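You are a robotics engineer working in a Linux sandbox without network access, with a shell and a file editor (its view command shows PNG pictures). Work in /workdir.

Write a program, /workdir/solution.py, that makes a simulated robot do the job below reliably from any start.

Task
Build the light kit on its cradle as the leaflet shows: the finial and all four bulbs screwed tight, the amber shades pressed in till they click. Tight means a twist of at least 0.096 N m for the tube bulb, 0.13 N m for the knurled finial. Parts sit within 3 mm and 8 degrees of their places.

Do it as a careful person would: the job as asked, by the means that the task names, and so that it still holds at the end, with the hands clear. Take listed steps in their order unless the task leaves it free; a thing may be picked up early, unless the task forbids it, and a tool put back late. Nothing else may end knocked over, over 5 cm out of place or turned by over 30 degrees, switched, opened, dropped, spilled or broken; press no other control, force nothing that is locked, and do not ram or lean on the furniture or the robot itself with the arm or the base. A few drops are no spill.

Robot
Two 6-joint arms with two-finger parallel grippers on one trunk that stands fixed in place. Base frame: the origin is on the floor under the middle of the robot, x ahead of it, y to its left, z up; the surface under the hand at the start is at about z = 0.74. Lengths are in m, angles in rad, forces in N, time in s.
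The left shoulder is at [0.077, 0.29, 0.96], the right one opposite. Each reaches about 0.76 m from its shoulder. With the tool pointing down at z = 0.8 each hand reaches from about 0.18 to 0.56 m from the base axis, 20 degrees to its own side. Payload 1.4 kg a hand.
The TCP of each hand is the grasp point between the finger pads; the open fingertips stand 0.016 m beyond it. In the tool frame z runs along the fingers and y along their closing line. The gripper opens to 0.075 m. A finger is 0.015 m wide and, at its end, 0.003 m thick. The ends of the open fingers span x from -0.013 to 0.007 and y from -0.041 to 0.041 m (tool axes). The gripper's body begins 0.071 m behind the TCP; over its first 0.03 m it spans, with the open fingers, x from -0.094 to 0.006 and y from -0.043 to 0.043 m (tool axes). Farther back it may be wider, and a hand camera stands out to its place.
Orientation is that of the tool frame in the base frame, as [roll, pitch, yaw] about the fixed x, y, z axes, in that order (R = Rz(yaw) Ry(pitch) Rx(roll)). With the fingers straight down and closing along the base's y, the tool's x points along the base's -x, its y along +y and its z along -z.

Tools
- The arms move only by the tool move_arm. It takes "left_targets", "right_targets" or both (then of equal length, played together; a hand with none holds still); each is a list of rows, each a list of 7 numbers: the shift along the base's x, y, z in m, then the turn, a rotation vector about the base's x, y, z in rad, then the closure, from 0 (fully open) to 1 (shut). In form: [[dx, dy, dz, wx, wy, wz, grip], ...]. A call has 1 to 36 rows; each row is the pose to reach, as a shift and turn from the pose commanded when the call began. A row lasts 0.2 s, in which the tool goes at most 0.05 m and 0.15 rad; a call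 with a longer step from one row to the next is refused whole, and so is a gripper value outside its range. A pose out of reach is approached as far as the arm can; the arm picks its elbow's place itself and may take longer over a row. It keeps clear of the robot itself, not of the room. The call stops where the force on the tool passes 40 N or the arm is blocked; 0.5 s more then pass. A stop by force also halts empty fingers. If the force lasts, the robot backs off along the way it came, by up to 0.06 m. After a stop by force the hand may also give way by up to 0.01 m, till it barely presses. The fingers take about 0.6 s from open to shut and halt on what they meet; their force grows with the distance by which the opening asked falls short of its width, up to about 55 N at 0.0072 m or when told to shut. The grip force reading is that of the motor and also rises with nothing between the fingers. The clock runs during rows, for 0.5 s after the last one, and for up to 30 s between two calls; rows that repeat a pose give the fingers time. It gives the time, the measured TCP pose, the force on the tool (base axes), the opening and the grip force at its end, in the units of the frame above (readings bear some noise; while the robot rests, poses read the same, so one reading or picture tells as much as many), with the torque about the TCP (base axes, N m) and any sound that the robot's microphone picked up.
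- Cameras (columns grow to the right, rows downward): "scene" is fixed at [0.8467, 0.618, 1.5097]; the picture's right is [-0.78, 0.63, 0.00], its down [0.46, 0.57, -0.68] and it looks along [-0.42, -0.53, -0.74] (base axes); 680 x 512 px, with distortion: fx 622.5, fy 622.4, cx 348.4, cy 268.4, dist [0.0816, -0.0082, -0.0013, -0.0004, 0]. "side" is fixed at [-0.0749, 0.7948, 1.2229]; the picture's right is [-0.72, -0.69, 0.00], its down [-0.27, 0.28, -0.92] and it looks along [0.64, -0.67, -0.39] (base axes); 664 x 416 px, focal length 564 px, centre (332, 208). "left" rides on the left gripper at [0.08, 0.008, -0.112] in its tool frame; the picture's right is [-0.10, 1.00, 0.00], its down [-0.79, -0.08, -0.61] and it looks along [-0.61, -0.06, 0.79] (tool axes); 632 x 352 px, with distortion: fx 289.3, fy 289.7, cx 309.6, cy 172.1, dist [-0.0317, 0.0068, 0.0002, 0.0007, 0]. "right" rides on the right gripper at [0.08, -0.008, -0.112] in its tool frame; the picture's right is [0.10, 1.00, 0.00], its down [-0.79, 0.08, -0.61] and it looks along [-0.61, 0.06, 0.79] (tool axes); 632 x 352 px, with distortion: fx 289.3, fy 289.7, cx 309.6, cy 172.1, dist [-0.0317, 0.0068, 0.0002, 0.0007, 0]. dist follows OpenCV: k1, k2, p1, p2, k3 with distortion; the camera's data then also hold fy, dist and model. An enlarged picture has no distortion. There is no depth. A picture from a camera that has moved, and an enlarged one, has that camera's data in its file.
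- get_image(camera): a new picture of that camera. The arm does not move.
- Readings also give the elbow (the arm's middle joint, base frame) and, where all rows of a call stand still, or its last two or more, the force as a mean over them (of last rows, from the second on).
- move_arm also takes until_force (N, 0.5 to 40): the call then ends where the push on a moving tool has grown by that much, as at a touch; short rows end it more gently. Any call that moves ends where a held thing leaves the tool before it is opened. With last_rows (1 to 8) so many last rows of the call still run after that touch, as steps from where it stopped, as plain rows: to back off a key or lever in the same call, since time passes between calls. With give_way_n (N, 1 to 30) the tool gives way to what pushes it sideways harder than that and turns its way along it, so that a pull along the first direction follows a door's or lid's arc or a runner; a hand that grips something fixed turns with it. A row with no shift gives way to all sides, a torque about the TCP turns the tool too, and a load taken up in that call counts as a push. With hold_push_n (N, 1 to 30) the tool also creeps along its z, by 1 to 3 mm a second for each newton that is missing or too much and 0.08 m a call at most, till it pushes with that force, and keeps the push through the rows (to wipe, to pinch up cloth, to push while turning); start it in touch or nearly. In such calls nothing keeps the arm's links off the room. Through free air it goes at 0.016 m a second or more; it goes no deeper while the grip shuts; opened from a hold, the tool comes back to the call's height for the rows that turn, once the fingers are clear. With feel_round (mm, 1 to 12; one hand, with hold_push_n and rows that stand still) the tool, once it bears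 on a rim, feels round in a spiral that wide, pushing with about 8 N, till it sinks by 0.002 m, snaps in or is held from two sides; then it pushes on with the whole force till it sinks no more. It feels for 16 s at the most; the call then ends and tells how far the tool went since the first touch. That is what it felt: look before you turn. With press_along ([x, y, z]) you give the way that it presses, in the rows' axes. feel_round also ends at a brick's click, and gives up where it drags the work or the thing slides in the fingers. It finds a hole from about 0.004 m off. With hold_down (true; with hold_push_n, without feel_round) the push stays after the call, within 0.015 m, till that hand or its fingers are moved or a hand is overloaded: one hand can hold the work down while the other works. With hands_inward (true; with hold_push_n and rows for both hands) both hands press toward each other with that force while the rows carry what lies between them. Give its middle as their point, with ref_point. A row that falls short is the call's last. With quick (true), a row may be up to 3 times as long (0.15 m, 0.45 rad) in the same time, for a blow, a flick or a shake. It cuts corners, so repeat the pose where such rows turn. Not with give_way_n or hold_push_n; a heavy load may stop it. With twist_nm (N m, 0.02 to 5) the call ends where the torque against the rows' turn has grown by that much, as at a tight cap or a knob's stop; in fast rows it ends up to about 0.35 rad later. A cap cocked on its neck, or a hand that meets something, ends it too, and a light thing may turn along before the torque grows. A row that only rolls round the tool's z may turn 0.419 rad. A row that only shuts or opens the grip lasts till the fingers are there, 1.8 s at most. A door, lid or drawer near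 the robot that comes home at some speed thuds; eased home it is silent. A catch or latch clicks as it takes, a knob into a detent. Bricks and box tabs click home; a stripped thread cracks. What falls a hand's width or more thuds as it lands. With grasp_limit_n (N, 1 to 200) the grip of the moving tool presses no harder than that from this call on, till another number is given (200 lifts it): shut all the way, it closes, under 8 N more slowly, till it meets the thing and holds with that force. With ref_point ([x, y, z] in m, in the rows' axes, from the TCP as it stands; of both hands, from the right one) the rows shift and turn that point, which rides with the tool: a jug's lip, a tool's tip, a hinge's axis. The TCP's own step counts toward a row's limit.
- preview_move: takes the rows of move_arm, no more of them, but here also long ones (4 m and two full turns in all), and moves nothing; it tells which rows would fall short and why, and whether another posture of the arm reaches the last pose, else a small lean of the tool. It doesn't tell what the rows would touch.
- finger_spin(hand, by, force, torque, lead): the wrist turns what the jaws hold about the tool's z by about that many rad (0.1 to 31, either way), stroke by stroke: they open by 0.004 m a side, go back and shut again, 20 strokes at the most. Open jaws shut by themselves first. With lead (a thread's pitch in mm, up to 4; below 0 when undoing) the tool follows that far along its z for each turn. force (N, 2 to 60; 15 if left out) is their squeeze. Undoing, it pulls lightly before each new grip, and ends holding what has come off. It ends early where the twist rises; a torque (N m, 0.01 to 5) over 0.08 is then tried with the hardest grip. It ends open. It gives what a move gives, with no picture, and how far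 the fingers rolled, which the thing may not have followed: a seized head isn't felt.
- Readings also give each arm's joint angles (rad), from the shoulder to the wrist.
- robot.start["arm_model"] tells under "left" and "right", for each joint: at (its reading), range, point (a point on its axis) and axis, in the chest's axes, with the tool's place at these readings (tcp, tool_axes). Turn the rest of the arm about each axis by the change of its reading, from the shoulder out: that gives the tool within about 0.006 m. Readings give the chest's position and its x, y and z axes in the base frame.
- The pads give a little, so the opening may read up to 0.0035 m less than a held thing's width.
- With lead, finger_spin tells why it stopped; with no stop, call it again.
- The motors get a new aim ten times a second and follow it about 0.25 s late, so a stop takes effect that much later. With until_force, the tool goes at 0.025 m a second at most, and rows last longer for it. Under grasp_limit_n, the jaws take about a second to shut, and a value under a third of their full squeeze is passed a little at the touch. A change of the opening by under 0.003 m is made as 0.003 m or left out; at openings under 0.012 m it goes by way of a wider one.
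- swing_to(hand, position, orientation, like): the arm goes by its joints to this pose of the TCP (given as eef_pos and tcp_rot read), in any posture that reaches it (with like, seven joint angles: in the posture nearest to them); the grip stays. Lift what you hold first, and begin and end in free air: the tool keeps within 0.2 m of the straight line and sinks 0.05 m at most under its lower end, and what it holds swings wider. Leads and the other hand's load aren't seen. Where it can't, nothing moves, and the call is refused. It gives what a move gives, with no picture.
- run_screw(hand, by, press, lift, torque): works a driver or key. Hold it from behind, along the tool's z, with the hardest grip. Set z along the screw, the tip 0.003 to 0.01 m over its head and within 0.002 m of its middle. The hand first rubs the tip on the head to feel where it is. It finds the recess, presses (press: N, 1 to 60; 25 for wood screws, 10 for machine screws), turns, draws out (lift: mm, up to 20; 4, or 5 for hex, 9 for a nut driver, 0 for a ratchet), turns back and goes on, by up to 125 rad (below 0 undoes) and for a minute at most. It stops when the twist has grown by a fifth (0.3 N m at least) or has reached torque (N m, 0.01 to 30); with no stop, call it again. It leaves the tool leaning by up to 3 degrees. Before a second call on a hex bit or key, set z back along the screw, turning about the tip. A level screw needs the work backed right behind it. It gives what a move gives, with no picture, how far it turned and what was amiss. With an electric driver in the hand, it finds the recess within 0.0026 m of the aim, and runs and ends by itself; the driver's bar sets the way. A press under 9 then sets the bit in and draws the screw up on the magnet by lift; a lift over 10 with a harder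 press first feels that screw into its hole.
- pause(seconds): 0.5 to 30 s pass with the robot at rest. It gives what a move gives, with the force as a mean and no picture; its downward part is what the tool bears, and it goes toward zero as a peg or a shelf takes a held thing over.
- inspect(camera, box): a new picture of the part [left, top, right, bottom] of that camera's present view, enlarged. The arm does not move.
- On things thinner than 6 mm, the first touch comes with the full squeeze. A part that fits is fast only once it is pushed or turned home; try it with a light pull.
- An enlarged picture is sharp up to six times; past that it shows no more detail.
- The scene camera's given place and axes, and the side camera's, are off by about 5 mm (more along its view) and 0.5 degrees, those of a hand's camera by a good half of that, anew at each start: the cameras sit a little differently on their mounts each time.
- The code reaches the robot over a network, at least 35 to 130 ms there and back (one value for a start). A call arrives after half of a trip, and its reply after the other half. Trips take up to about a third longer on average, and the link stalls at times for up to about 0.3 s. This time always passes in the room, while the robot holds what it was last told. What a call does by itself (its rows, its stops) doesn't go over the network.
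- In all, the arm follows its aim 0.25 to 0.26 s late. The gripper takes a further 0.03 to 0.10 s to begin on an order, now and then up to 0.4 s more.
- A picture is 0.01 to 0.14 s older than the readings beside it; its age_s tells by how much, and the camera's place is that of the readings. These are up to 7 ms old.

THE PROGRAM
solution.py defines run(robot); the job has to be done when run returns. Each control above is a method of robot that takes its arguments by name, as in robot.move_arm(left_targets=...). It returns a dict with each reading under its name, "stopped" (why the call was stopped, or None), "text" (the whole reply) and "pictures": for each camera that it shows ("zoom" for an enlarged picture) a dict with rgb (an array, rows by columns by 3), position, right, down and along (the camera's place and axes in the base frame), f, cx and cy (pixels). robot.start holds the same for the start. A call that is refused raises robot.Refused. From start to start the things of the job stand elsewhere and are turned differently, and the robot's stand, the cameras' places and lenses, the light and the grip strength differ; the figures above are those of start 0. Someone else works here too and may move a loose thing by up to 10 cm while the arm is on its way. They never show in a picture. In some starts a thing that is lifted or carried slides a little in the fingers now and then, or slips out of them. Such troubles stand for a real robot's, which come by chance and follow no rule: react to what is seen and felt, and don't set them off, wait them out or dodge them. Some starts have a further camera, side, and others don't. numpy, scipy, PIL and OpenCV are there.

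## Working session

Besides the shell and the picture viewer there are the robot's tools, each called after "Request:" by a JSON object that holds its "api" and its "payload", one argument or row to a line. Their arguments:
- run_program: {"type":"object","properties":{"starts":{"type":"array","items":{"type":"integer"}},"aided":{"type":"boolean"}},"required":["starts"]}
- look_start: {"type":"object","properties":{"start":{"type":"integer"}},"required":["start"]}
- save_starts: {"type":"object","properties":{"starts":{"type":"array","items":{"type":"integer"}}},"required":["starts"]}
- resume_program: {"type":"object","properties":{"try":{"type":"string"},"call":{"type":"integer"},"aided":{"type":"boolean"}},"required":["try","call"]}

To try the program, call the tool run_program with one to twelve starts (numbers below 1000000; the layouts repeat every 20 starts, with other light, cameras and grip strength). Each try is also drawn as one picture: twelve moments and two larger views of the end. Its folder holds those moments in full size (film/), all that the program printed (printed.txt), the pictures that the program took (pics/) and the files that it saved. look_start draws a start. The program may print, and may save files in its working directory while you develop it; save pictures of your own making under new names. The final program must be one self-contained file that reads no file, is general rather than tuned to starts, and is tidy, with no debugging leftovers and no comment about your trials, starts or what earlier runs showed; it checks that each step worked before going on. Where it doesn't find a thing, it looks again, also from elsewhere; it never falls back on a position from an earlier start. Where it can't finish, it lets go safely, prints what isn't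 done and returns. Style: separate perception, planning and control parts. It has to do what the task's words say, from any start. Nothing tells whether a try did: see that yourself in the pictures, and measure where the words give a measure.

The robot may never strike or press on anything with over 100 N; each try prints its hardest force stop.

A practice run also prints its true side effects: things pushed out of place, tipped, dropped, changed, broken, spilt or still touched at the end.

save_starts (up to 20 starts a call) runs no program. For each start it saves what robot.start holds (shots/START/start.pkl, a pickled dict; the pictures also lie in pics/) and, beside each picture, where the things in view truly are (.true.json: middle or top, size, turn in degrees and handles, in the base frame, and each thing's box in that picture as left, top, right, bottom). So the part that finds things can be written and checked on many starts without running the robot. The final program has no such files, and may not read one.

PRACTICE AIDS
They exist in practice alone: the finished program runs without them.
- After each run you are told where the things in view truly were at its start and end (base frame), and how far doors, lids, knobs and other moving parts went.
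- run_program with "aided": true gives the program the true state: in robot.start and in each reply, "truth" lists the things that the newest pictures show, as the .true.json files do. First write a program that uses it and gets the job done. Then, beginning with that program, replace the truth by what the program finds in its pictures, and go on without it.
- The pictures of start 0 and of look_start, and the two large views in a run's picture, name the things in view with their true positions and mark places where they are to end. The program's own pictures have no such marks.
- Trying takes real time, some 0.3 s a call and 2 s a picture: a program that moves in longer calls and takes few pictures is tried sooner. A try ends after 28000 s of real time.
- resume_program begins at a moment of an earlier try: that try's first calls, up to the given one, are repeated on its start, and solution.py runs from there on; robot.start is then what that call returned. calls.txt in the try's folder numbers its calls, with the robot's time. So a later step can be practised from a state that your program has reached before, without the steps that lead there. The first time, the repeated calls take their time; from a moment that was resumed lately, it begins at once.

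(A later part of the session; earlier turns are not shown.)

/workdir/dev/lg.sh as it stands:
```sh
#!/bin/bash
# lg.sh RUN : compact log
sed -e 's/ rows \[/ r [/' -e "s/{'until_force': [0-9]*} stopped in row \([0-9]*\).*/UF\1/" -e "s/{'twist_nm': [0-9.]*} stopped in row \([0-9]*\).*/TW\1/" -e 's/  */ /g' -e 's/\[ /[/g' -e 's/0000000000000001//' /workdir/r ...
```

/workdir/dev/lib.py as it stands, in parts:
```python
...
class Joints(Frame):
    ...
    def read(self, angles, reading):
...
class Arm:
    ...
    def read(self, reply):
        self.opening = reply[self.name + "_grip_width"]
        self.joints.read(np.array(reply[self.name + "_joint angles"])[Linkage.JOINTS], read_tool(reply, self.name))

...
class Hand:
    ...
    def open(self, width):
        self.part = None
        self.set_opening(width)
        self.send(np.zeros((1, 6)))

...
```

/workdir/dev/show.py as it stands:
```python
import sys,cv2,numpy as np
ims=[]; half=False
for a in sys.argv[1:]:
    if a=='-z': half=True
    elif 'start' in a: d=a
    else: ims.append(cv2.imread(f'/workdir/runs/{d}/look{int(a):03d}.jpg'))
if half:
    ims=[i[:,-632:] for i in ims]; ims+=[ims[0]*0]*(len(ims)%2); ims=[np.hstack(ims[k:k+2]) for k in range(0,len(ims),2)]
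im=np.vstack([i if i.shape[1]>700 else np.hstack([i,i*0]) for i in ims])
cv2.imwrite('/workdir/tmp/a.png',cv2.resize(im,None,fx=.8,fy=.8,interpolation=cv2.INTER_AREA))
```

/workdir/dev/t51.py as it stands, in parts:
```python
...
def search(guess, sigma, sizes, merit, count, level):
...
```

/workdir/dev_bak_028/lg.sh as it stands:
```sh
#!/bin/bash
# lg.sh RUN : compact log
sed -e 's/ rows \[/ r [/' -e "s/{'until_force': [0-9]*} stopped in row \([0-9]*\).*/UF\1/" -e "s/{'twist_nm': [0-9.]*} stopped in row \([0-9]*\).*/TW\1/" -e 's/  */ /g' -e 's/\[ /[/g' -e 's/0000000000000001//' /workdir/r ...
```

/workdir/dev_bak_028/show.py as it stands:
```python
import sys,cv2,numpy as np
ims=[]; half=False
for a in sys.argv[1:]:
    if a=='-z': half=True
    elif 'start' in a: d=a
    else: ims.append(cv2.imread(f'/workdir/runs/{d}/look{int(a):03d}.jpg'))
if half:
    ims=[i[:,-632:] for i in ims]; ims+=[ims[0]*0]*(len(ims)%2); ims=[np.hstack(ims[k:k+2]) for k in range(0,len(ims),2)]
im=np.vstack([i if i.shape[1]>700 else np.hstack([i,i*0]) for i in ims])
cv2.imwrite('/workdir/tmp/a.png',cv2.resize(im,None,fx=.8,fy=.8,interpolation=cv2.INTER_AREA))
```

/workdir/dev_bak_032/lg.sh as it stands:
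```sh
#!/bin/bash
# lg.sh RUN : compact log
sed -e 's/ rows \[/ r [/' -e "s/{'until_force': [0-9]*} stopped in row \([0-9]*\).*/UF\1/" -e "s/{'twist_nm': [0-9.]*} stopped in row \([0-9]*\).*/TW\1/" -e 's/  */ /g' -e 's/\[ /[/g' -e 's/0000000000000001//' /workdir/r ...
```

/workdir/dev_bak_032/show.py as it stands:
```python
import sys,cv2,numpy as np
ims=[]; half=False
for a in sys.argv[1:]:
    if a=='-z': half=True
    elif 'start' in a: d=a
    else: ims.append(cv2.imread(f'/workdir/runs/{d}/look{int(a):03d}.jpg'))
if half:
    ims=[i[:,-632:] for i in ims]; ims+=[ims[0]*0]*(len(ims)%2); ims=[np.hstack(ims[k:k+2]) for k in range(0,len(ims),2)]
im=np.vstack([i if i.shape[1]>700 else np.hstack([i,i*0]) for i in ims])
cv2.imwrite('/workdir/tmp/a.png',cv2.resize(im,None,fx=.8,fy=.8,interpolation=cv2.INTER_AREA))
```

View /workdir/tmp/a.png

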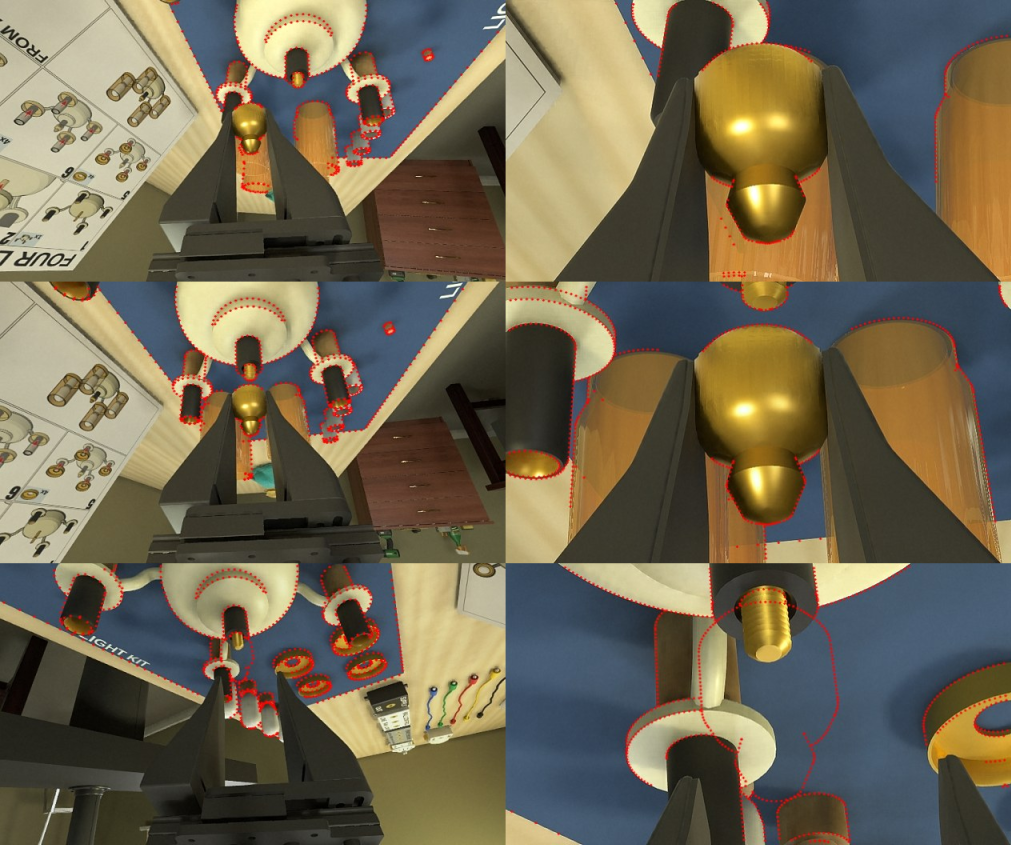

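```bash
cd /workdir && cat > dev/t70.py <<'E'
import re,glob,sys,numpy as np,collections
R=collections.defaultdict(list)
for f in sorted(glob.glob('runs/0[23][0-9]_start*/log.txt')):
    if int(f[5:8])<int(sys.argv[1]): continue
    L=open(f).read().split('\n'); over=None
    for i,l in enumerate(L):
        m=re.search(r'\] (over|down) #(\d+) (\w+) \[([^\]]*)\]',l)
        if 'PLAN' in l: board='board' in l
        if not m: continue
        p=np.array(m[4].split(),float)
        if m[1]=='over': over=p
        elif not board: R[m[3]].append((np.hypot(*(p-over)[:2]),p[2],f[5:-8],m[2],L[i-1][-300:].count('stopped')))
for k,v in R.items():
    d=np.array([x[0] for x in v]); print(k,len(v),np.percentile(d,[50,90,97,99,100]).round(1))
    for x in sorted(v)[::-1][:6]:
        if x[0]>3: print('    %.1f z %.1f %s #%s %d'%x)
E
python3 dev/t70.py 27
```

```text
cap 91 [1.  1.7 2.3 2.4 2.6]
neck 77 [1.1 2.6 6.4 8.3 9. ]
    9.0 z 77.2 028_start65 #68 1
    8.1 z 90.8 028_start65 #62 1
    7.1 z 89.9 028_start65 #60 1
    4.4 z 91.7 028_start65 #66 1
    3.5 z 99.0 034_start65 #76 1
    3.4 z 98.4 034_start65 #108 1
finial 49 [ 1.2  2.4  4.1  7.5 10.3]
    10.3 z 96.0 034_start42 #56 1
    4.5 z 98.8 034_start62 #85 1
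    3.6 z 95.7 028_start67 #72 1
cup 296 [2.  3.2 3.8 4.3 4.9]
    4.9 z 45.7 032_start91 #93 1
    4.5 z 45.3 032_start86 #80 0
    4.4 z 79.1 029_start75 #64 1
    4.3 z 46.2 027_start41 #71 1
    4.1 z 45.8 032_start85 #71 1
    4.0 z 45.5 028_start61 #66 0
sleeve 185 [ 1.1  2.6  8.  14.3 16.2]
    16.2 z 74.2 034_start64 #120 1
    14.7 z 84.7 034_start64 #138 1
    14.2 z 84.8 028_start64 #111 1
    13.7 z 84.0 034_start43 #102 1
    11.6 z 85.2 034_start64 #126 1
    10.4 z 83.7 034_start64 #128 1
bulb 180 [1.  2.  2.5 3.8 4.7]
    4.7 z 15.7 034_start63 #212 1
    4.2 z 77.6 028_start66 #170 1
    3.7 z 78.5 028_start67 #178 1
shade 377 [ 1.3  3.2  5.2  7.9 16.4]
    16.4 z 92.0 032_start91 #228 1
    10.6 z 92.8 032_start91 #226 1
    8.6 z 59.0 032_start91 #189 1
    8.1 z 59.3 027_start49 #183 1
    7.9 z 58.9 032_start90 #194 1
    7.8 z 58.8 032_start89 #192 1
```

```bash
cd /workdir && for f in runs/02[789]_start*/log.txt runs/03*_start*/log.txt; do grep -A2 "down #[0-9]* finial" $f | grep -e "down #" -e "seen #" | sed -e 's/.*\] \(down\|seen\|unseen\) #[0-9]* finial//' -e 's/tilt.*//' -e 's/  */ /g' | tr '\n' ' '; echo; done | grep . | cut -c1-200 | paste - - ; dev/lg.sh 034_start62 170 | grep -v "rival\|lean " | sed -n '/DROP finial/,/no finial/p' | cut -c1-150
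```

```text
 [ 0.5 -0.2 93.8]   [ 0.1 -0.5 95.1]  	 [ 0.5 1.4 94.5]   [ 0. -0.5 95. ]  
 [ 0.5 -0.7 94.2]   [ 1. -0.6 95.5]  	 [ 0.5 0.5 95.1]   [ 0.2 -0.2 95.5]  
 [ 0.5 0.3 93.9]   [ 0.2 -0.5 95.1]  	 [-0.1 0.9 94.5]   [-0. -0.4 94.8]  
 [ 1.2 0.5 94.5]   [ 0.4 -0.2 95.3]  	 [-0.2 0.9 94.5]   [ 0.2 -0.3 95.1]  
 [ 0.5 0.7 95.6]   [ 0.1 -0.1 95.1]  	 [ 0. 0.6 94.8]   [ 0.3 -0.5 94.9]  
 [ 0.8 -0.4 94.1]   [-0.1 -0.3 95. ]  	 [ 0.4 0.9 94. ]   [ 0.1 -0.4 95.1]  
 [ 1.1 -0.9 93.8]   [ 0.3 -0.4 95.2]  	 [ 0.4 -0.1 94.7]   [-0. -0.5 94.8]  
 [-0.7 0.6 95.2]   [ 0.2 -0.1 95. ]  	 [ 0.6 0.8 95.1]   [ 0.2 -0. 95.5]  
 [-141.8 -107. 11.1]   [-142.2 -107.2 11. ]   [ 1.9 -0.5 100.7]   [ 0.8 -0.6 95.6]   [ 0.2 0.1 95.2]  	 [-0.2 -0.2 94.8]   [ 0.1 -0.5 94.8]  
 [ 0.2 -0.3 94.5]   [ 0.2 -0.1 95.4]  	 [-143.9 -67.3 11.5]   [-145.7 -70.3 8.6]   [ 2.3 -1. 99. ]   [-0.8 0.3 99.3]   [ 0.1 0.5 99.3]   [-2.8 -1.1 99.4]   [ 3.3 2.4 95.7]  
 [-156.1 -174.1 0.1]   [-157. -172.8 0.3]  	 [-156.3 -173.3 -1. ]   [-158.1 -172.4 0.2]  
 [ 0.6 2.3 96.5]   [-0.2 -0.4 95.3]  	 [-0.7 1.2 95. ]   [ 0.1 -0.2 94.9]  
 [ 1.4 0.1 94.5]   [ 0.2 -0.4 95.1]  	 [ 1.6 0.8 94.4]   [ 0.1 -0.1 95.2]  
 [ 0.4 0.8 94. ]   [-0.2 -0.4 95.1]  	 [ 1.5 1.7 94.2]   [-0.1 -0.2 95.1]  
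 [ 0.1 1.1 94.6]   [ 0.1 -0.2 95.2]  	 [ 0.2 0.7 93.7]   [ 0.1 -0.5 95. ]  
 [ 0.8 1.5 95. ]   [ 0.3 -0.3 95.3]  	 [ 1.3 1.2 94.4]   [-0. -0.5 95.3]  
 [-0.3 1.1 94.2]   [ 0. -0.4 94.9]  	 [ 0.1 0.5 94.5]   [ 0.1 -0.3 95. ]  
 [ 0.6 -0. 94.1]   [ 0.1 -0.2 95.1]  	 [ 0.2 1.5 94.3]   [ 0.1 -0.2 95.2]  
 [-10. 4.2 96. ]   [-0.2 0.3 94.4]  	 [ 0.5 0.8 94.9]   [ 0.1 -0.2 95.3]  
 [ 1.2 0.2 93.4]   [ 0.1 -0.2 95.3]  	 [ 0.4 1. 94.1]   [-0.1 -0.3 94.8]  
 [-145.6 -45.9 10.6]   [-146.4 -50.5 8.4]   [ 1.2 -1.1 98.4]   [ 0.7 0.2 99.5]   [-147.4 -45.3 9.7]   [-145.1 -43.1 10.3]   [-0.4 1.7 99.5]   [ 3.4 -0.4 98.8]  	 [-0.4 0.6 96.3]   [ 0.1 -0.3 95. ]  
 [ 0.9 0.3 95. ]   [ 0.3 -0.2 95.4]  	 [-0. -0.1 94.3]   [ 0.1 -0.3 95.1]  
[160 163s] DROP finial [-122. -5. 96.]
[161 166s] heard 
Setback: injected
[167 170s] fitted #56 finial [-144.6 7.8 14.5] tilt [-0.77 0.55 -0.31] sup 0.94
[167 170s] missing []
[167 170s] PLAN board[-147. -46. 11.][-0.5 -0.9 0. ] left [-145. 8.][-0.77 0.55 -0.31] c1.35 h9 l-100 b8 -35/8 60/-10 [-180. -180.]
[170 187s] seen #57 finial [-144.3 7.8 13.7] tilt [-0.76 0.55 -0.33] sup 0.87
[174 190s] seen #58 finial [-143.9 7.5 13.4] tilt [-0.76 0.55 -0.34] sup 0.65
[174 190s] line [-1.2 1.26 -2.33 8.19 3.51 -1.25]
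[179 195s] held #59 finial [-149.1 8.4 47.7] tilt [-0.76 0.55 -0.35] sup 0.76
[188 204s] over #61 finial [-147.5 -45. 18.6] tilt [-0.5 -0.86 -0. ] sup 0.88
[189 206s] l 2 r [-149.82 -52.88 17.99] F [-0.1 -0.1 0.7] T [0.08 -0.01 -0.05] w 20.7 g 53 UF2
[189 206s] down #61 finial [-145.6 -45.9 10.6] tilt [-0.5 -0.87 0. ] sup 0.88
[192 208s] JUMP finial 0.32>0.11 [-1. -5. 0. 0. 0. 0.]
[193 208s] seen #62 finial [-146.4 -50.5 8.4] tilt [-0.51 -0.86 -0.05] sup 0.73
[193 208s] PLAN finial left [-146. -50.][-0.51 -0.86 -0.05] c2.74 h9 l50 b13 -121/-43 -20/50 [-60. 70.]
[196 216s] JUMP finial 0.28>0.16 [-1. -3. 0. 0. 0. 0.]
[197 216s] seen #63 finial [-146.4 -51.2 8.7] tilt [-0.53 -0.85 -0.01] sup 0.72
[201 219s] seen #64 finial [-146.4 -51.2 8.8] tilt [-0.53 -0.85 0.01] sup 0.73
[201 219s] line [-0.39 2.19 -4.43 -1.34 11.93 7.51]
[206 224s] JUMP finial 0.28>0.25 [-0.2 -0.44 -4.69 -29.56 18.29 -3.25]
[207 224s] held #65 finial [-145.5 -48.4 37.3] tilt [-0.51 -0.86 0.02] sup 0.61
[217 240s] unsettled [-1.14 0.74 -0.79 0.81 7.13 3.02] [12.7 -6.24 -0.97 -41.21 -51.54 -0.97]
[221 243s] over #67 finial [-0. -0. 104.9] tilt [-0.3 0.1] sup 0.83
[222 244s] l 2 r [-4.84 -14.71 118.3 ] F [-1.3 0.4 -0.1] T [0. -0.01 0.01] w 21.0 g 53 UF2
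[223 245s] l 1 r [-3.84 -14.97 116.68] F [0. -0.8 1.3] T [0.02 0.03 0. ] w 21.0 g 53 UF1
[224 246s] l 1 r [-4.18 -14.56 116.48] F [1.1 -1.2 1.7] T [0.03 0.03 0. ] w 21.0 g 52 UF1
[224 246s] down #67 finial [1.2 -1.1 98.4] tilt [-0.4 0.4] sup 0.83
[229 254s] JUMP finial 0.10>0.05 [0. 0. 4. 0. 0. 0.]
[230 254s] seen #68 finial [0.7 0.2 99.5] tilt [1.5 -0.2] sup 0.27
Setback: the finial sits too high
[233 257s] PLAN finial left [1. 0.] c0.57 h9 l20 b11 -15/18 -20/20 [-125. 90.]
[235 260s] JUMP finial 0.08>0.04 [6. -8. 0. 0. 0. 0.]
[236 260s] look 69 left 1214 pts 0.68 finial0.08
[237 260s] audit finial [6.69 -7.82 99.48] sup 0.08 score 0.08
[237 260s] unseen #69 finial [6.7 -7.8 99.5] tilt [1.5 -0.2] sup 0.08
Setback: the finial isn't where it should be
[247 274s] fitted #72 finial [-129.5 27.9 9.5] tilt [0.55 -0.84 0.02] sup 0.94
[247 274s] missing []
[247 274s] PLAN board[-147. -46. 11.][-0.5 -0.9 0. ] left [-129. 28.][0.55 -0.84 0.02] c0.81 h9 l95 b7 -57/6 -120/5 [0. 0.]
[250 292s] seen #73 finial [-130. 27.8 9.9] tilt [0.55 -0.83 0. ] sup 0.79
[254 296s] seen #74 finial [-130.1 27.8 10.1] tilt [0.56 -0.83 -0.01] sup 0.69
[254 296s] line [-1.78 0.48 -2.53 6.44 -2.78 8.28]
[258 300s] JUMP finial 0.24>0.15 [0. 0. 3. 0. 0. 0.]
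[259 300s] held #75 finial [-133.6 28.7 42.5] tilt [0.56 -0.83 -0.02] sup 0.91
[272 312s] unsettled [1.42 -1.95 1.46 -3.4 -5.21 -0.96] [3. -0.67 2.7 -4.71 -3.82 0.83]
[272 312s] over #77 finial [-148.7 -43.6 14.5] tilt [-0.5 -0.87 -0. ] sup 0.88
[274 314s] down #77 finial [-147.4 -45.3 9.7] tilt [-0.5 -0.87 -0. ] sup 0.88
[277 316s] JUMP finial 0.36>0.23 [2. 3. 0. 0. 0. 0.]
[278 316s] seen #78 finial [-145.1 -43.1 10.3] tilt [-0.5 -0.87 -0.02] sup 0.93
[278 316s] PLAN finial left [-145. -43.][-0.5 -0.87 -0.02] c2.58 h9 l50 b13 -120/-41 -20/50 [-60. 70.]
[281 320s] seen #79 finial [-144.6 -42.5 10.4] tilt [-0.5 -0.87 -0.01] sup 0.89
[285 323s] seen #80 finial [-144.5 -42.4 10.2] tilt [-0.5 -0.87 -0.01] sup 0.91
[285 323s] line [0.21 0.32 -2.84 -0.3 5.66 -2.08]
[291 329s] unsettled [0.26 1.19 -0.57 1.7 -1.5 3.65] [2.08 12.33 -6.48 12.43 3.98 30.56]
[294 331s] JUMP finial 0.10>0.06 [1.09 1.88 -0.44 183.72 -100.5 -3.33]
[295 331s] held #81 finial [-143.5 -31.6 41.2] tilt [-0.51 -0.81 -0.29] sup 0.54
[301 344s] l 2 r [-6.07 -4.76 119.21] F [0.8 -1.2 -1.2] T [-0.04 -0.12 0.02] w 20.7 g 53 left hand out of reach, approached as far as the arm can: row
[305 348s] unsettled [1.5 -1.29 2.47 -25.74 -98.54 87.35] [-0.12 -3.09 0.58 17.46 21.68 24.13]
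[311 353s] l 3 r [-2.08 -7.67 113.48] F [-0.9 0.5 -0.1] T [-0.1 -0.14 -0.02] w 20.7 g 53 left hand out of reach, approached as far as the arm can: row
[313 356s] l 3 r [-4.11 -6.36 112.81] F [0.3 1.1 -1.5] T [-0.09 -0.15 0. ] w 20.7 g 52 left hand out of reach, approached as far as the arm can: row 2
[313 356s] unsettled [1.48 -2.33 2.94 -31. -111.34 94.65] [0. 0. 0. 0. 0. 0.]
[313 356s] over #83 finial [-2.1 2.5 99.6] tilt [6.3 -2.1] sup 0.84
[315 358s] down #83 finial [-0.4 1.7 99.5] tilt [6.4 -2. ] sup 0.84
[316 358s] l 3 r [-2.29 -7.21 112.69] F [0.2 1.4 -0.8] T [-0.07 -0.11 0. ] w 20.7 g 53 left hand out of reach, approached as far as the arm can: row 1
[320 362s] l 3 r [-4.35 -7.4 117.64] F [-0.5 1. -1.5] T [-0.04 -0.13 0. ] w 20.7 g 54 left hand out of reach, approached as far as the arm can: row 2 
[322 364s] l 3 r [-4.42 -8.93 119.64] F [0.1 -0.2 -1.3] T [-0.05 -0.07 0. ] w 20.7 g 53 left hand out of reach, approached as far as the arm can: row 
[324 366s] unsettled [1.23 -1.38 0.26 -14.07 -103.26 99.21] [2.03 -2.49 -0. 5.22 -3.3 15. ]
[330 372s] l 3 r [-4.13 -8.4 113.51] F [-1.1 1.7 -0.3] T [-0.06 -0.12 -0.02] w 20.7 g 53 left hand out of reach, approached as far as the arm can: row
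[332 374s] l 3 r [-3.19 -8.69 114.05] F [0.6 0.2 -1.5] T [-0.1 -0.1 0.01] w 20.7 g 53 left hand out of reach, approached as far as the arm can: row 2 
[332 374s] unsettled [0.05 -1.5 1.58 -19.1 -111.82 102.34] [0. 0. 0. 0. 0. 0.]
[332 374s] over #85 finial [-1.1 0.1 100.8] tilt [6.3 -1.4] sup 0.82
[333 375s] l 3 r [-0.54 -9.65 112.32] F [0.6 0.5 0.5] T [0. 0.02 0.01] w 20.7 g 53 UF3
[334 376s] l 3 r [1.04 -9.26 111.85] F [1.8 -2.6 0.6] T [-0.04 0.02 -0.02] w 20.7 g 53 UF3
[334 376s] down #85 finial [3.4 -0.4 98.8] tilt [5. -2.] sup 0.82
[335 378s] l 18 r [2.28 -10.86 106.76] F [1.7 1.5 -0.7] T [0.01 0. 0. ] w 20.7 g 52 TW4
[338 380s] JUMP finial 0.10>0.04 [0. 0. -6.5 0. 0. 0. ]
[339 380s] look 86 left 625 pts 0.55 finial0.15
[339 380s] unseen #86 finial [0.5 -0.6 88.1] tilt [-0.1 -0.1] sup 0.15
Setback: the finial isn't where it should be
[345 387s] fitted #88 finial [150.4 -16.4 1.8] tilt [-0.84 0.54 0.02] sup 0.79
[345 387s] missing []
Setback: no finial is within reach
```

```bash
cd /workdir && dev/lg.sh 032_start91 150 | sed -n '/held #22[0-4] shade/,/Done/p' | grep -v "rival\|lean " | head -50
```

```text
[1190 1622s] held #224 shade [64.3 174.6 34.1] tilt [0.3 0.1] sup 0.41
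[1198 1632s] over #226 shade [-74.3 74.4 149.1] tilt [0.1 -0.1] sup 0.38
[1199 1636s] l 7 r [-65.28 73.45 171.35] F [-0.7 0.1 0.2] T [-0.06 0. 0.02] w 55.9 g 42 UF7
[1200 1637s] l 3 r [-65.26 72.93 171.49] F [0.2 -0.3 -0.9] T [0.03 -0.06 -0.03] w 55.9 g 42 UF2
[1200 1637s] down #226 shade [-63.9 72.3 92.8] tilt [-1.5 0.4] sup 0.38
[1210 1646s] over #228 shade [-76.8 74.2 149.8] tilt [0.3 0. ] sup 0.42
[1211 1650s] l 7 r [-64.57 72.48 171.43] F [-0.2 0.4 -0.3] T [-0.01 -0.04 0.02] w 53.2 g 39 UF7
[1212 1651s] l 3 r [-64.17 72.35 171.07] F [0. 0.6 0. ] T [0.01 -0.04 0.02] w 53.1 g 40 UF2
[1212 1651s] down #228 shade [-60.7 71.2 92. ] tilt [-3. 0.7] sup 0.42
[1213 1653s] l 6 r [-67.75 73.5 185.3 ] F [0.6 -0.8 -0.3] T [0.03 -0.02 0.01] w 0.0 g 21 stopped in row 2 (left hand): the held thing left the tool; t
Setback: the shade left the fingers
[1222 1664s] fitted #231 shade [-74.2 74. 49.2] tilt [0. -0.] sup 0.84
[1222 1664s] missing []
[1222 1664s] PLAN near left shade left [-74. 74.] c0.01 h78 l5 b0 -10/5 -10/5 [-125. 105.]
[1225 1669s] seen #232 shade [-74.1 74.1 49. ] tilt [0.1 -0. ] sup 0.79
[1229 1673s] seen #233 shade [-74.2 74.1 49. ] tilt [0.1 -0.1] sup 0.74
[1229 1673s] line [-2.12 0.36 -1.29 -1.44 0.01 -0.34]
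[1231 1677s] press 24.0
[1232 1682s] l 24 r [-73.99 74.81 123.38] F [-1.2 -0.4 0.1] T [-0.05 0.03 0.01] w 58.1 g 42 heard: snap
[1236 1685s] pressed #234 shade [-74.2 74.2 47.9] tilt [0.2 0. ] sup 0.78
Done: near left shade
```

```bash
cd /workdir && dev/lg.sh 034_start64 150 | sed -n '/DROP near left sleeve/,/Done/p' | grep -v "rival\|lean \|UF" | cut -c1-130 | head -64
```

```text
[408 469s] DROP near left sleeve [-78. 83. 114.]
[409 473s] heard 
Setback: injected
[416 477s] fitted #109 sleeve [-81.7 104.8 14.4] tilt [-0.22 0.97 -0.01] sup 1.00
[416 477s] missing []
[416 477s] PLAN board[-146. -44. 13.][-0.5 -0.9 0. ] left [-82. 105.][-0.22 0.97 -0.01] c4.45 h12 l100 b6 103/9 -120/10 [0. 0.]
[419 509s] seen #110 sleeve [-81.1 104.8 13.7] tilt [-0.22 0.98 -0.01] sup 1.00
[422 513s] seen #111 sleeve [-81.1 104.8 13.7] tilt [-0.22 0.98 -0.01] sup nan
[422 513s] line [0.06 0.63 1.5 0.45 -3.56 -5.52]
[427 518s] held #112 sleeve [-83.8 103.3 47.7] tilt [-0.23 0.97 0.03] sup 0.65
[437 534s] over #114 sleeve [-146.8 -44.7 15.4] tilt [-0.51 -0.86 0. ] sup 0.75
[439 536s] down #114 sleeve [-145.7 -44.7 13.8] tilt [-0.5 -0.87 -0. ] sup 0.75
[442 538s] JUMP sleeve 0.39>0.08 [6. -2. 0. 0. 0. 0.]
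[443 538s] seen #115 sleeve [-141.2 -46.9 12.5] tilt [-0.5 -0.86 0.04] sup 0.90
[443 538s] PLAN near left sleeve left [-141. -47.][-0.5 -0.86 0.04] c1.60 h24 l45 b12 -120/-43 -10/45 [-90. 70.]
[446 542s] seen #116 sleeve [-141.2 -46.8 12.8] tilt [-0.5 -0.86 0.01] sup 0.95
[450 546s] seen #117 sleeve [-141.1 -46.9 13.1] tilt [-0.5 -0.86 -0. ] sup 0.84
[450 546s] line [0.05 0.5 -2.74 10.22 -0.07 -0.33]
[456 552s] unsettled [-0.26 0.77 -3.89 -6.24 0.48 6.19] [1.36 3.37 -26.85 -42.48 -7.67 21.18]
[459 556s] JUMP sleeve 0.29>0.22 [-0.15 -0.52 -4.17 -30.18 17.11 -3.82]
[460 556s] held #118 sleeve [-137.6 -42.6 21.4] tilt [-0.48 -0.88 0.01] sup 0.87
[473 572s] over #120 sleeve [-74.7 73.4 87.9] tilt [0.2 -0.1] sup 0.83
[476 577s] down #120 sleeve [-58.6 71.3 74.2] tilt [-4. 0.6] sup 0.83
[478 578s] JUMP sleeve 0.17>0.07 [-1.98 0.37 3.93 12.18 68.73 1.18]
[488 587s] unsettled [-1.29 0.08 -0.74 2.81 0.44 -2.75] [-2.91 2.07 -8.65 0.92 26.62 3.7 ]
[488 587s] over #122 sleeve [-74.4 74.4 89.6] tilt [-0. 0.2] sup 0.45
[489 588s] down #122 sleeve [-70.4 74. 89.5] tilt [-1.3 0.3] sup 0.45
[492 589s] look 123 left 1418 pts 0.73 sleeve0.19
[494 591s] JUMP sleeve 0.14>0.10 [0. 0. -3. 0. 0. 0.]
[498 595s] over #124 sleeve [-74.2 73.6 88.9] tilt [0. -0.] sup 0.47
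[500 597s] down #124 sleeve [-71.2 73.6 85.8] tilt [-0.7 -0.1] sup 0.47
[509 604s] over #126 sleeve [-76.9 74.3 89. ] tilt [0. 0.] sup 0.39
[511 607s] down #126 sleeve [-65.5 72. 85.2] tilt [-2.9 0.5] sup 0.39
[523 617s] over #128 sleeve [-73. 73.8 87.6] tilt [-0.1 0.1] sup 0.34
[525 620s] down #128 sleeve [-62.8 72. 83.7] tilt [-2.5 0.5] sup 0.34
Setback: the sleeve doesn't go down onto the near left sleeve
[530 626s] look 129 left 644 pts 0.56 sleeve0.12
[533 629s] look 130 left 508 pts 0.54 sleeve0.14
[539 635s] unsettled [-0.55 -1.23 0.71 -2.08 -1.76 -2.43] [3.2 0.53 3.4 -9.97 1.09 0.87]
[539 635s] over #130 sleeve [-140.7 -45.6 17.4] tilt [-0.5 -0.87 -0. ] sup 0.14
[543 639s] down #130 sleeve [-140. -46.7 13.8] tilt [-0.51 -0.86 -0.01] sup 0.14
[546 641s] JUMP sleeve 0.17>0.05 [-1. 8. 0. 0. 0. 0.]
[547 641s] look 131 left 650 pts 0.43 sleeve0.08
[548 641s] audit sleeve [-142.14 -38.88 13.05] sup 0.08 score 0.12
[548 641s] unseen #131 sleeve [-142.1 -38.9 13.1] tilt [-0.5 -0.86 -0. ] sup 0.08
Setback: the sleeve isn't where it should be
[553 649s] fitted #133 sleeve [-141. -31. 14.] tilt [-0.39 -0.92 0.01] sup 0.93
[553 649s] missing []
[553 649s] PLAN near left sleeve left [-141. -31.][-0.39 -0.92 0.01] c1.81 h24 l50 b12 -113/-39 -10/50 [-85. 70.]
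[556 657s] seen #134 sleeve [-141.1 -31.1 14.1] tilt [-0.37 -0.93 -0.01] sup 1.00
[560 661s] seen #135 sleeve [-141. -31.1 13.9] tilt [-0.37 -0.93 -0. ] sup 0.92
[560 661s] line [-0.57 0.83 -0.96 -8.28 -2.59 2.33]
[566 667s] held #136 sleeve [-140.6 -30. 49.8] tilt [-0.38 -0.92 0. ] sup 0.79
[575 680s] over #138 sleeve [-73.7 74.3 88.5] tilt [0.1 0. ] sup 0.67
[577 683s] down #138 sleeve [-59.2 72.1 84.7] tilt [-3.7 0.7] sup 0.67
[586 690s] over #140 sleeve [-76.1 74.8 87.5] tilt [-0.1 0.1] sup 0.82
[588 694s] down #140 sleeve [-73.5 74.3 49.4] tilt [-0.7 0.2] sup 0.82
[592 696s] seen #141 sleeve [-74. 74.2 48.9] tilt [-0. 0.2] sup 0.93
Done: near left sleeve
```

```bash
cd /workdir && python3 dev/show.py 032_start91 224 225 226; grep -h "held #[0-9]* shade" runs/032_start*/log.txt runs/034_start*/log.txt | awk '{print $NF}' | sort | tr '\n' ' '
```

```text
0.41 0.66 0.67 0.67 0.68 0.70 0.70 0.71 0.71 0.71 0.72 0.72 0.72 0.72 0.72 0.72 0.73 0.73 0.73 0.73 0.73 0.73 0.74 0.74 0.74 0.74 0.75 0.75 0.75 0.75 0.75 0.75 0.76 0.76 0.76 0.76 0.76 0.76 0.76 0.76 0.76 0.77 0.77 0.77 0.77 0.77 0.77 0.77 0.78 0.78 0.78 0.79 0.79 0.79 0.79 0.80 0.80 0.80 0.80 0.80 0.81 0.81 0.81 0.81 0.81 0.81 0.81 0.82 0.82 0.83 0.83 0.84 0.84 0.84 0.84 0.85 0.85 0.85 0.86 0.86 0.86 0.86 0.86 0.87 0.87 0.88 0.88 0.89 0.90 0.90 0.90 0.91 0.91 0.91 0.92 0.92 0.93 0.93 0.95 0.95 0.95 0.96 0.96 0.96 0.98 0.99 1.00 
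```

View /workdir/tmp/a.png

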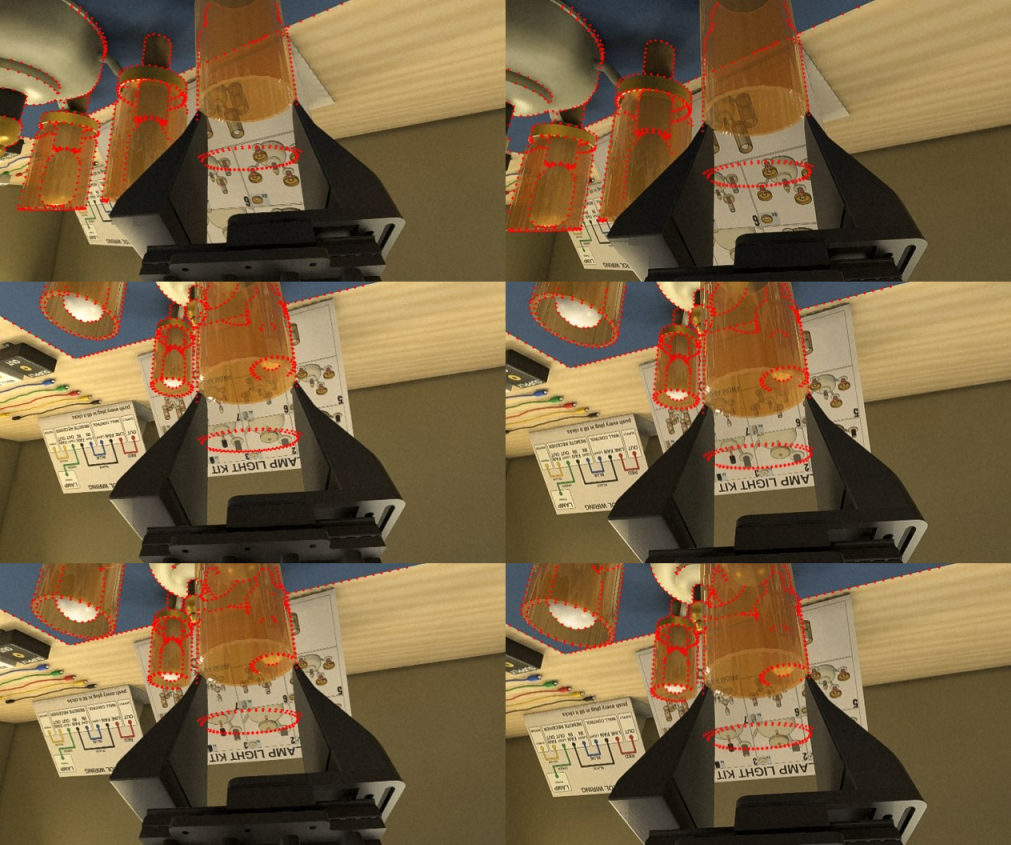

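```bash
cd /workdir && dev/lg.sh 034_start63 150 | sed -n '/DROP cap/,/fitted #34/p'; dev/lg.sh 034_start65 150 | sed -n '/DROP neck/,/Setback: the neck doesn/p' | grep -v "UF" | cut -c1-130 | head -40;  python3 dev/show.py -z 034_start63 34 36 38 39 034_start65 49 52 53 54
```

```text
[68 64s] DROP cap [-36. -1. 128.]
[69 68s] heard 
Setback: injected
[74 72s] rivals 5 2 0.27
[74 72s] rivals 5 3 0.23
[74 72s] rivals 5 3 0.23
[75 72s] rival cap [-113. 1. 28.] [-0.99 0.17 0. ] 0.17 0.57
[75 72s] rival cap [-128. -9. 28.] [0.86 -0.52 0. ] 0.18 0.59
[75 72s] rival cap [-124. 12. 28.] [0.97 0.25 0. ] 0.27 0.44
[75 72s] lean cap [-127. -5. 9.] [0.24 -0.17 0.96] 0.91 0.79
[75 72s] lean cap [-129. 1. 25.] [-0.66 0.16 0.73] 0.64 0.79
[75 72s] fitted #34 cap [-127.8 -4.3 7.9] tilt [5.5 -4.4] sup 0.94
[122 142s] DROP neck [-133. 35. 45.]
[123 145s] heard 
Setback: injected
[128 149s] rivals 4 4 0.36
[129 149s] rival neck [-134. 21. 9.] [-0.11 0.99 0. ] 0.65 0.43
[129 149s] rival neck [-127. 38. 9.] [-0.73 -0.68 0. ] 0.22 0.27
[129 149s] rival neck [-131. 24. 9.] [-0.85 0.52 0. ] 0.31 0.08
[129 149s] rival neck [-135. 27. 0.] [0. 0. 1.] 0.24 0.17
[129 149s] lean neck [-136. 21. 15.] [0.03 0.96 -0.26] 0.61 0.43
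[129 149s] lean neck [-135. 42. 9.] [-0.1 -0.96 0.25] 0.54 0.43
[129 149s] fitted #49 neck [-133.7 21.1 8.2] tilt [-0.09 1. 0. ] sup 0.76
[129 149s] missing []
[129 149s] PLAN neck left [-134. 21.][-0.09 1. 0. ] c3.49 h13 l-55 b12 -85/35 90/-55 [85. 100.]
[132 156s] seen #50 neck [-133.9 21. 8.5] tilt [-0.09 1. -0.01] sup 0.87
[135 159s] seen #51 neck [-134. 21.1 8.5] tilt [-0.08 1. 0. ] sup 0.92
[135 159s] line [-0.77 -0.65 1.98 6.76 0.72 -3.65]
[140 164s] held #52 neck [-137.7 22.9 45.1] tilt [-0.08 1. 0.03] sup 0.76
[150 180s] over #54 neck [-0. 0.2 100.3] tilt [0.6 0.1] sup 0.93
[154 186s] down #54 neck [-0.2 0.3 90.7] tilt [0.2 -0.2] sup 0.93
[162 191s] over #56 neck [-0.3 -1.3 101.7] tilt [-0.2 -0.2] sup 0.92
[164 194s] down #56 neck [-1.6 -2.7 97. ] tilt [0.4 0.8] sup 0.92
[172 200s] over #58 neck [-0.6 0.3 104.8] tilt [0. -0.2] sup 0.94
[176 206s] down #58 neck [-0.8 -0.3 92.7] tilt [0.1 0.8] sup 0.94
[189 215s] unsettled [0.77 0.36 3.22 -0.85 -2.5 0.52] [2.41 5. 2.81 -0.32 -6.03 -1.87]
[189 215s] over #60 neck [-0.8 -3.3 99.3] tilt [0.1 -0. ] sup 0.90
[190 217s] down #60 neck [0.2 -5. 98.7] tilt [-0.4 1.8] sup 0.90
[200 224s] over #62 neck [-0.7 2. 100. ] tilt [0.3 0.1] sup 0.92
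[202 228s] down #62 neck [-1.2 -0. 95.7] tilt [0.4 1.1] sup 0.92
Setback: the neck doesn't go down onto the neck
```

View /workdir/tmp/a.png

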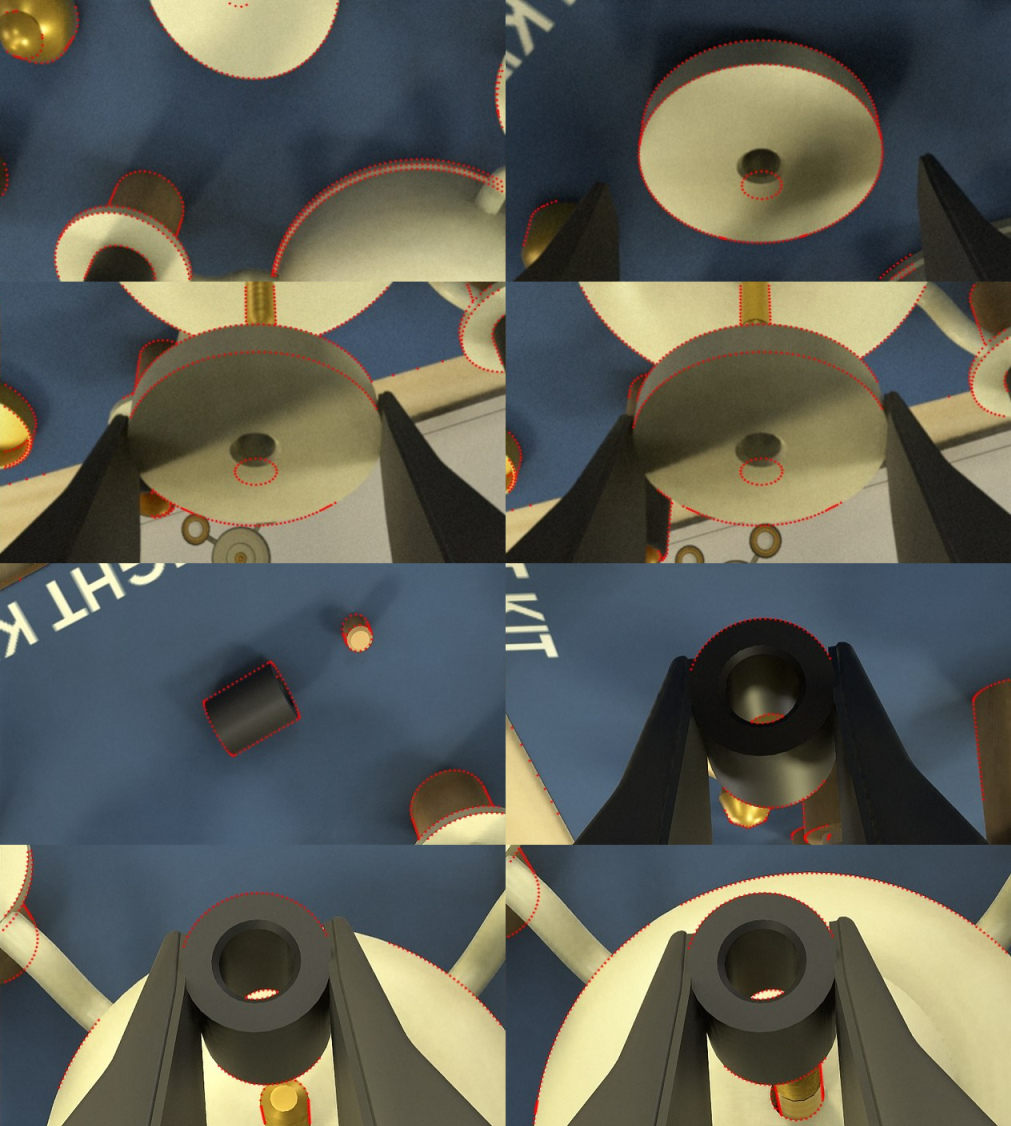

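```bash
cd /workdir && cat > dev/t71.py <<'E'
import re,glob,sys,numpy as np,collections
R=collections.defaultdict(list)
for f in sorted(glob.glob('runs/0[23][0-9]_start*/log.txt')):
    if int(f[5:8])<int(sys.argv[1]): continue
    L=open(f).read().split('\n'); cur=None
    for l in L:
        m=re.search(r'PLAN (.*?) (left|right) \[[^\]]*\](\[[^\]]*\])? c([\d.]+) h(\d+) l(-?\d+)',l)
        if m or l.startswith(('Done','Setback')):
            if cur: R[cur[0]].append('%s:l%s/%d%s'%(f[6:8]+'_'+f[14:16],cur[1],cur[2],'' if not l.startswith('Setback') else '!'+l[9:].split(' ',2)[-1][:14]))
            cur=None
        if m and m[3] and abs(float(m[3].strip('[]').split()[2]))<.8:
            goal=m[1]; up=goal.startswith('board') and float(goal.split('[')[2].strip('] ').split()[2])>.9
            cur=[None,m[6],0,'stand' if up else 'lay' if goal.startswith('board') else 'kit']
        if cur and cur[0] is None:
            k=re.search(r'seen #\d+ (\w+)',l)
            if k: cur[0]=(k[1],cur[3])
        if cur and ' down #' in l: cur[2]+=1
for k,v in sorted(R.items(),key=str): print(k,len(v),' '.join(v))
E
python3 dev/t71.py 28
```

```text
('bulb', 'kit') 11 28_61:l55/1 28_66:l55/1 28_67:l55/1 34_40:l55/1 34_41:l50/1 34_42:l-45/1 34_42:l55/1 34_61:l55/1 34_63:l-40/5!doesn't go dow 34_63:l55/1 34_67:l55/1
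('bulb', 'lay') 12 28_61:l135/0!injected 28_61:l135/1 28_63:l125/0!slid in the fi 28_63:l125/1 28_66:l95/0!injected 28_66:l95/1 34_40:l125/0!injected 34_40:l115/1 34_42:l115/1 34_61:l135/0!injected 34_61:l135/1 34_67:l115/1
('bulb', 'stand') 1 28_63:l-50/1
('cap', 'kit') 2 30_70:l-10/1 33_70:l-10/1
('cup', 'lay') 1 29_75:l145/1
('finial', 'kit') 4 28_64:l55/2 28_67:l45/5!isn't where it 34_62:l50/1!sits too high 34_62:l50/2!isn't where it
('finial', 'lay') 4 28_64:l-70/1 28_67:l-100/1!is within reac 34_62:l-100/1 34_62:l95/1
('neck', 'kit') 6 28_65:l45/5!doesn't go dow 28_65:l50/1 34_65:l-55/5!doesn't go dow 34_65:l-55/5!doesn't go dow 34_65:l-55/5!doesn't go dow 34_65:l-55/5!doesn't go dow
('neck', 'lay') 1 28_65:l90/1
('shade', 'kit') 2 34_60:l-55/2 34_67:l-45/2
('shade', 'lay') 1 34_62:l-75/0!injected
('sleeve', 'kit') 8 28_66:l-40/1 34_43:l50/1 34_60:l-40/1 34_62:l-50/0!injected 34_62:l-45/1 34_64:l45/5!doesn't go dow 34_64:l50/2 34_66:l50/1
('sleeve', 'lay') 2 34_64:l100/1 34_66:l95/1
None 1 34_62:l-45/0!hand was stopp
```

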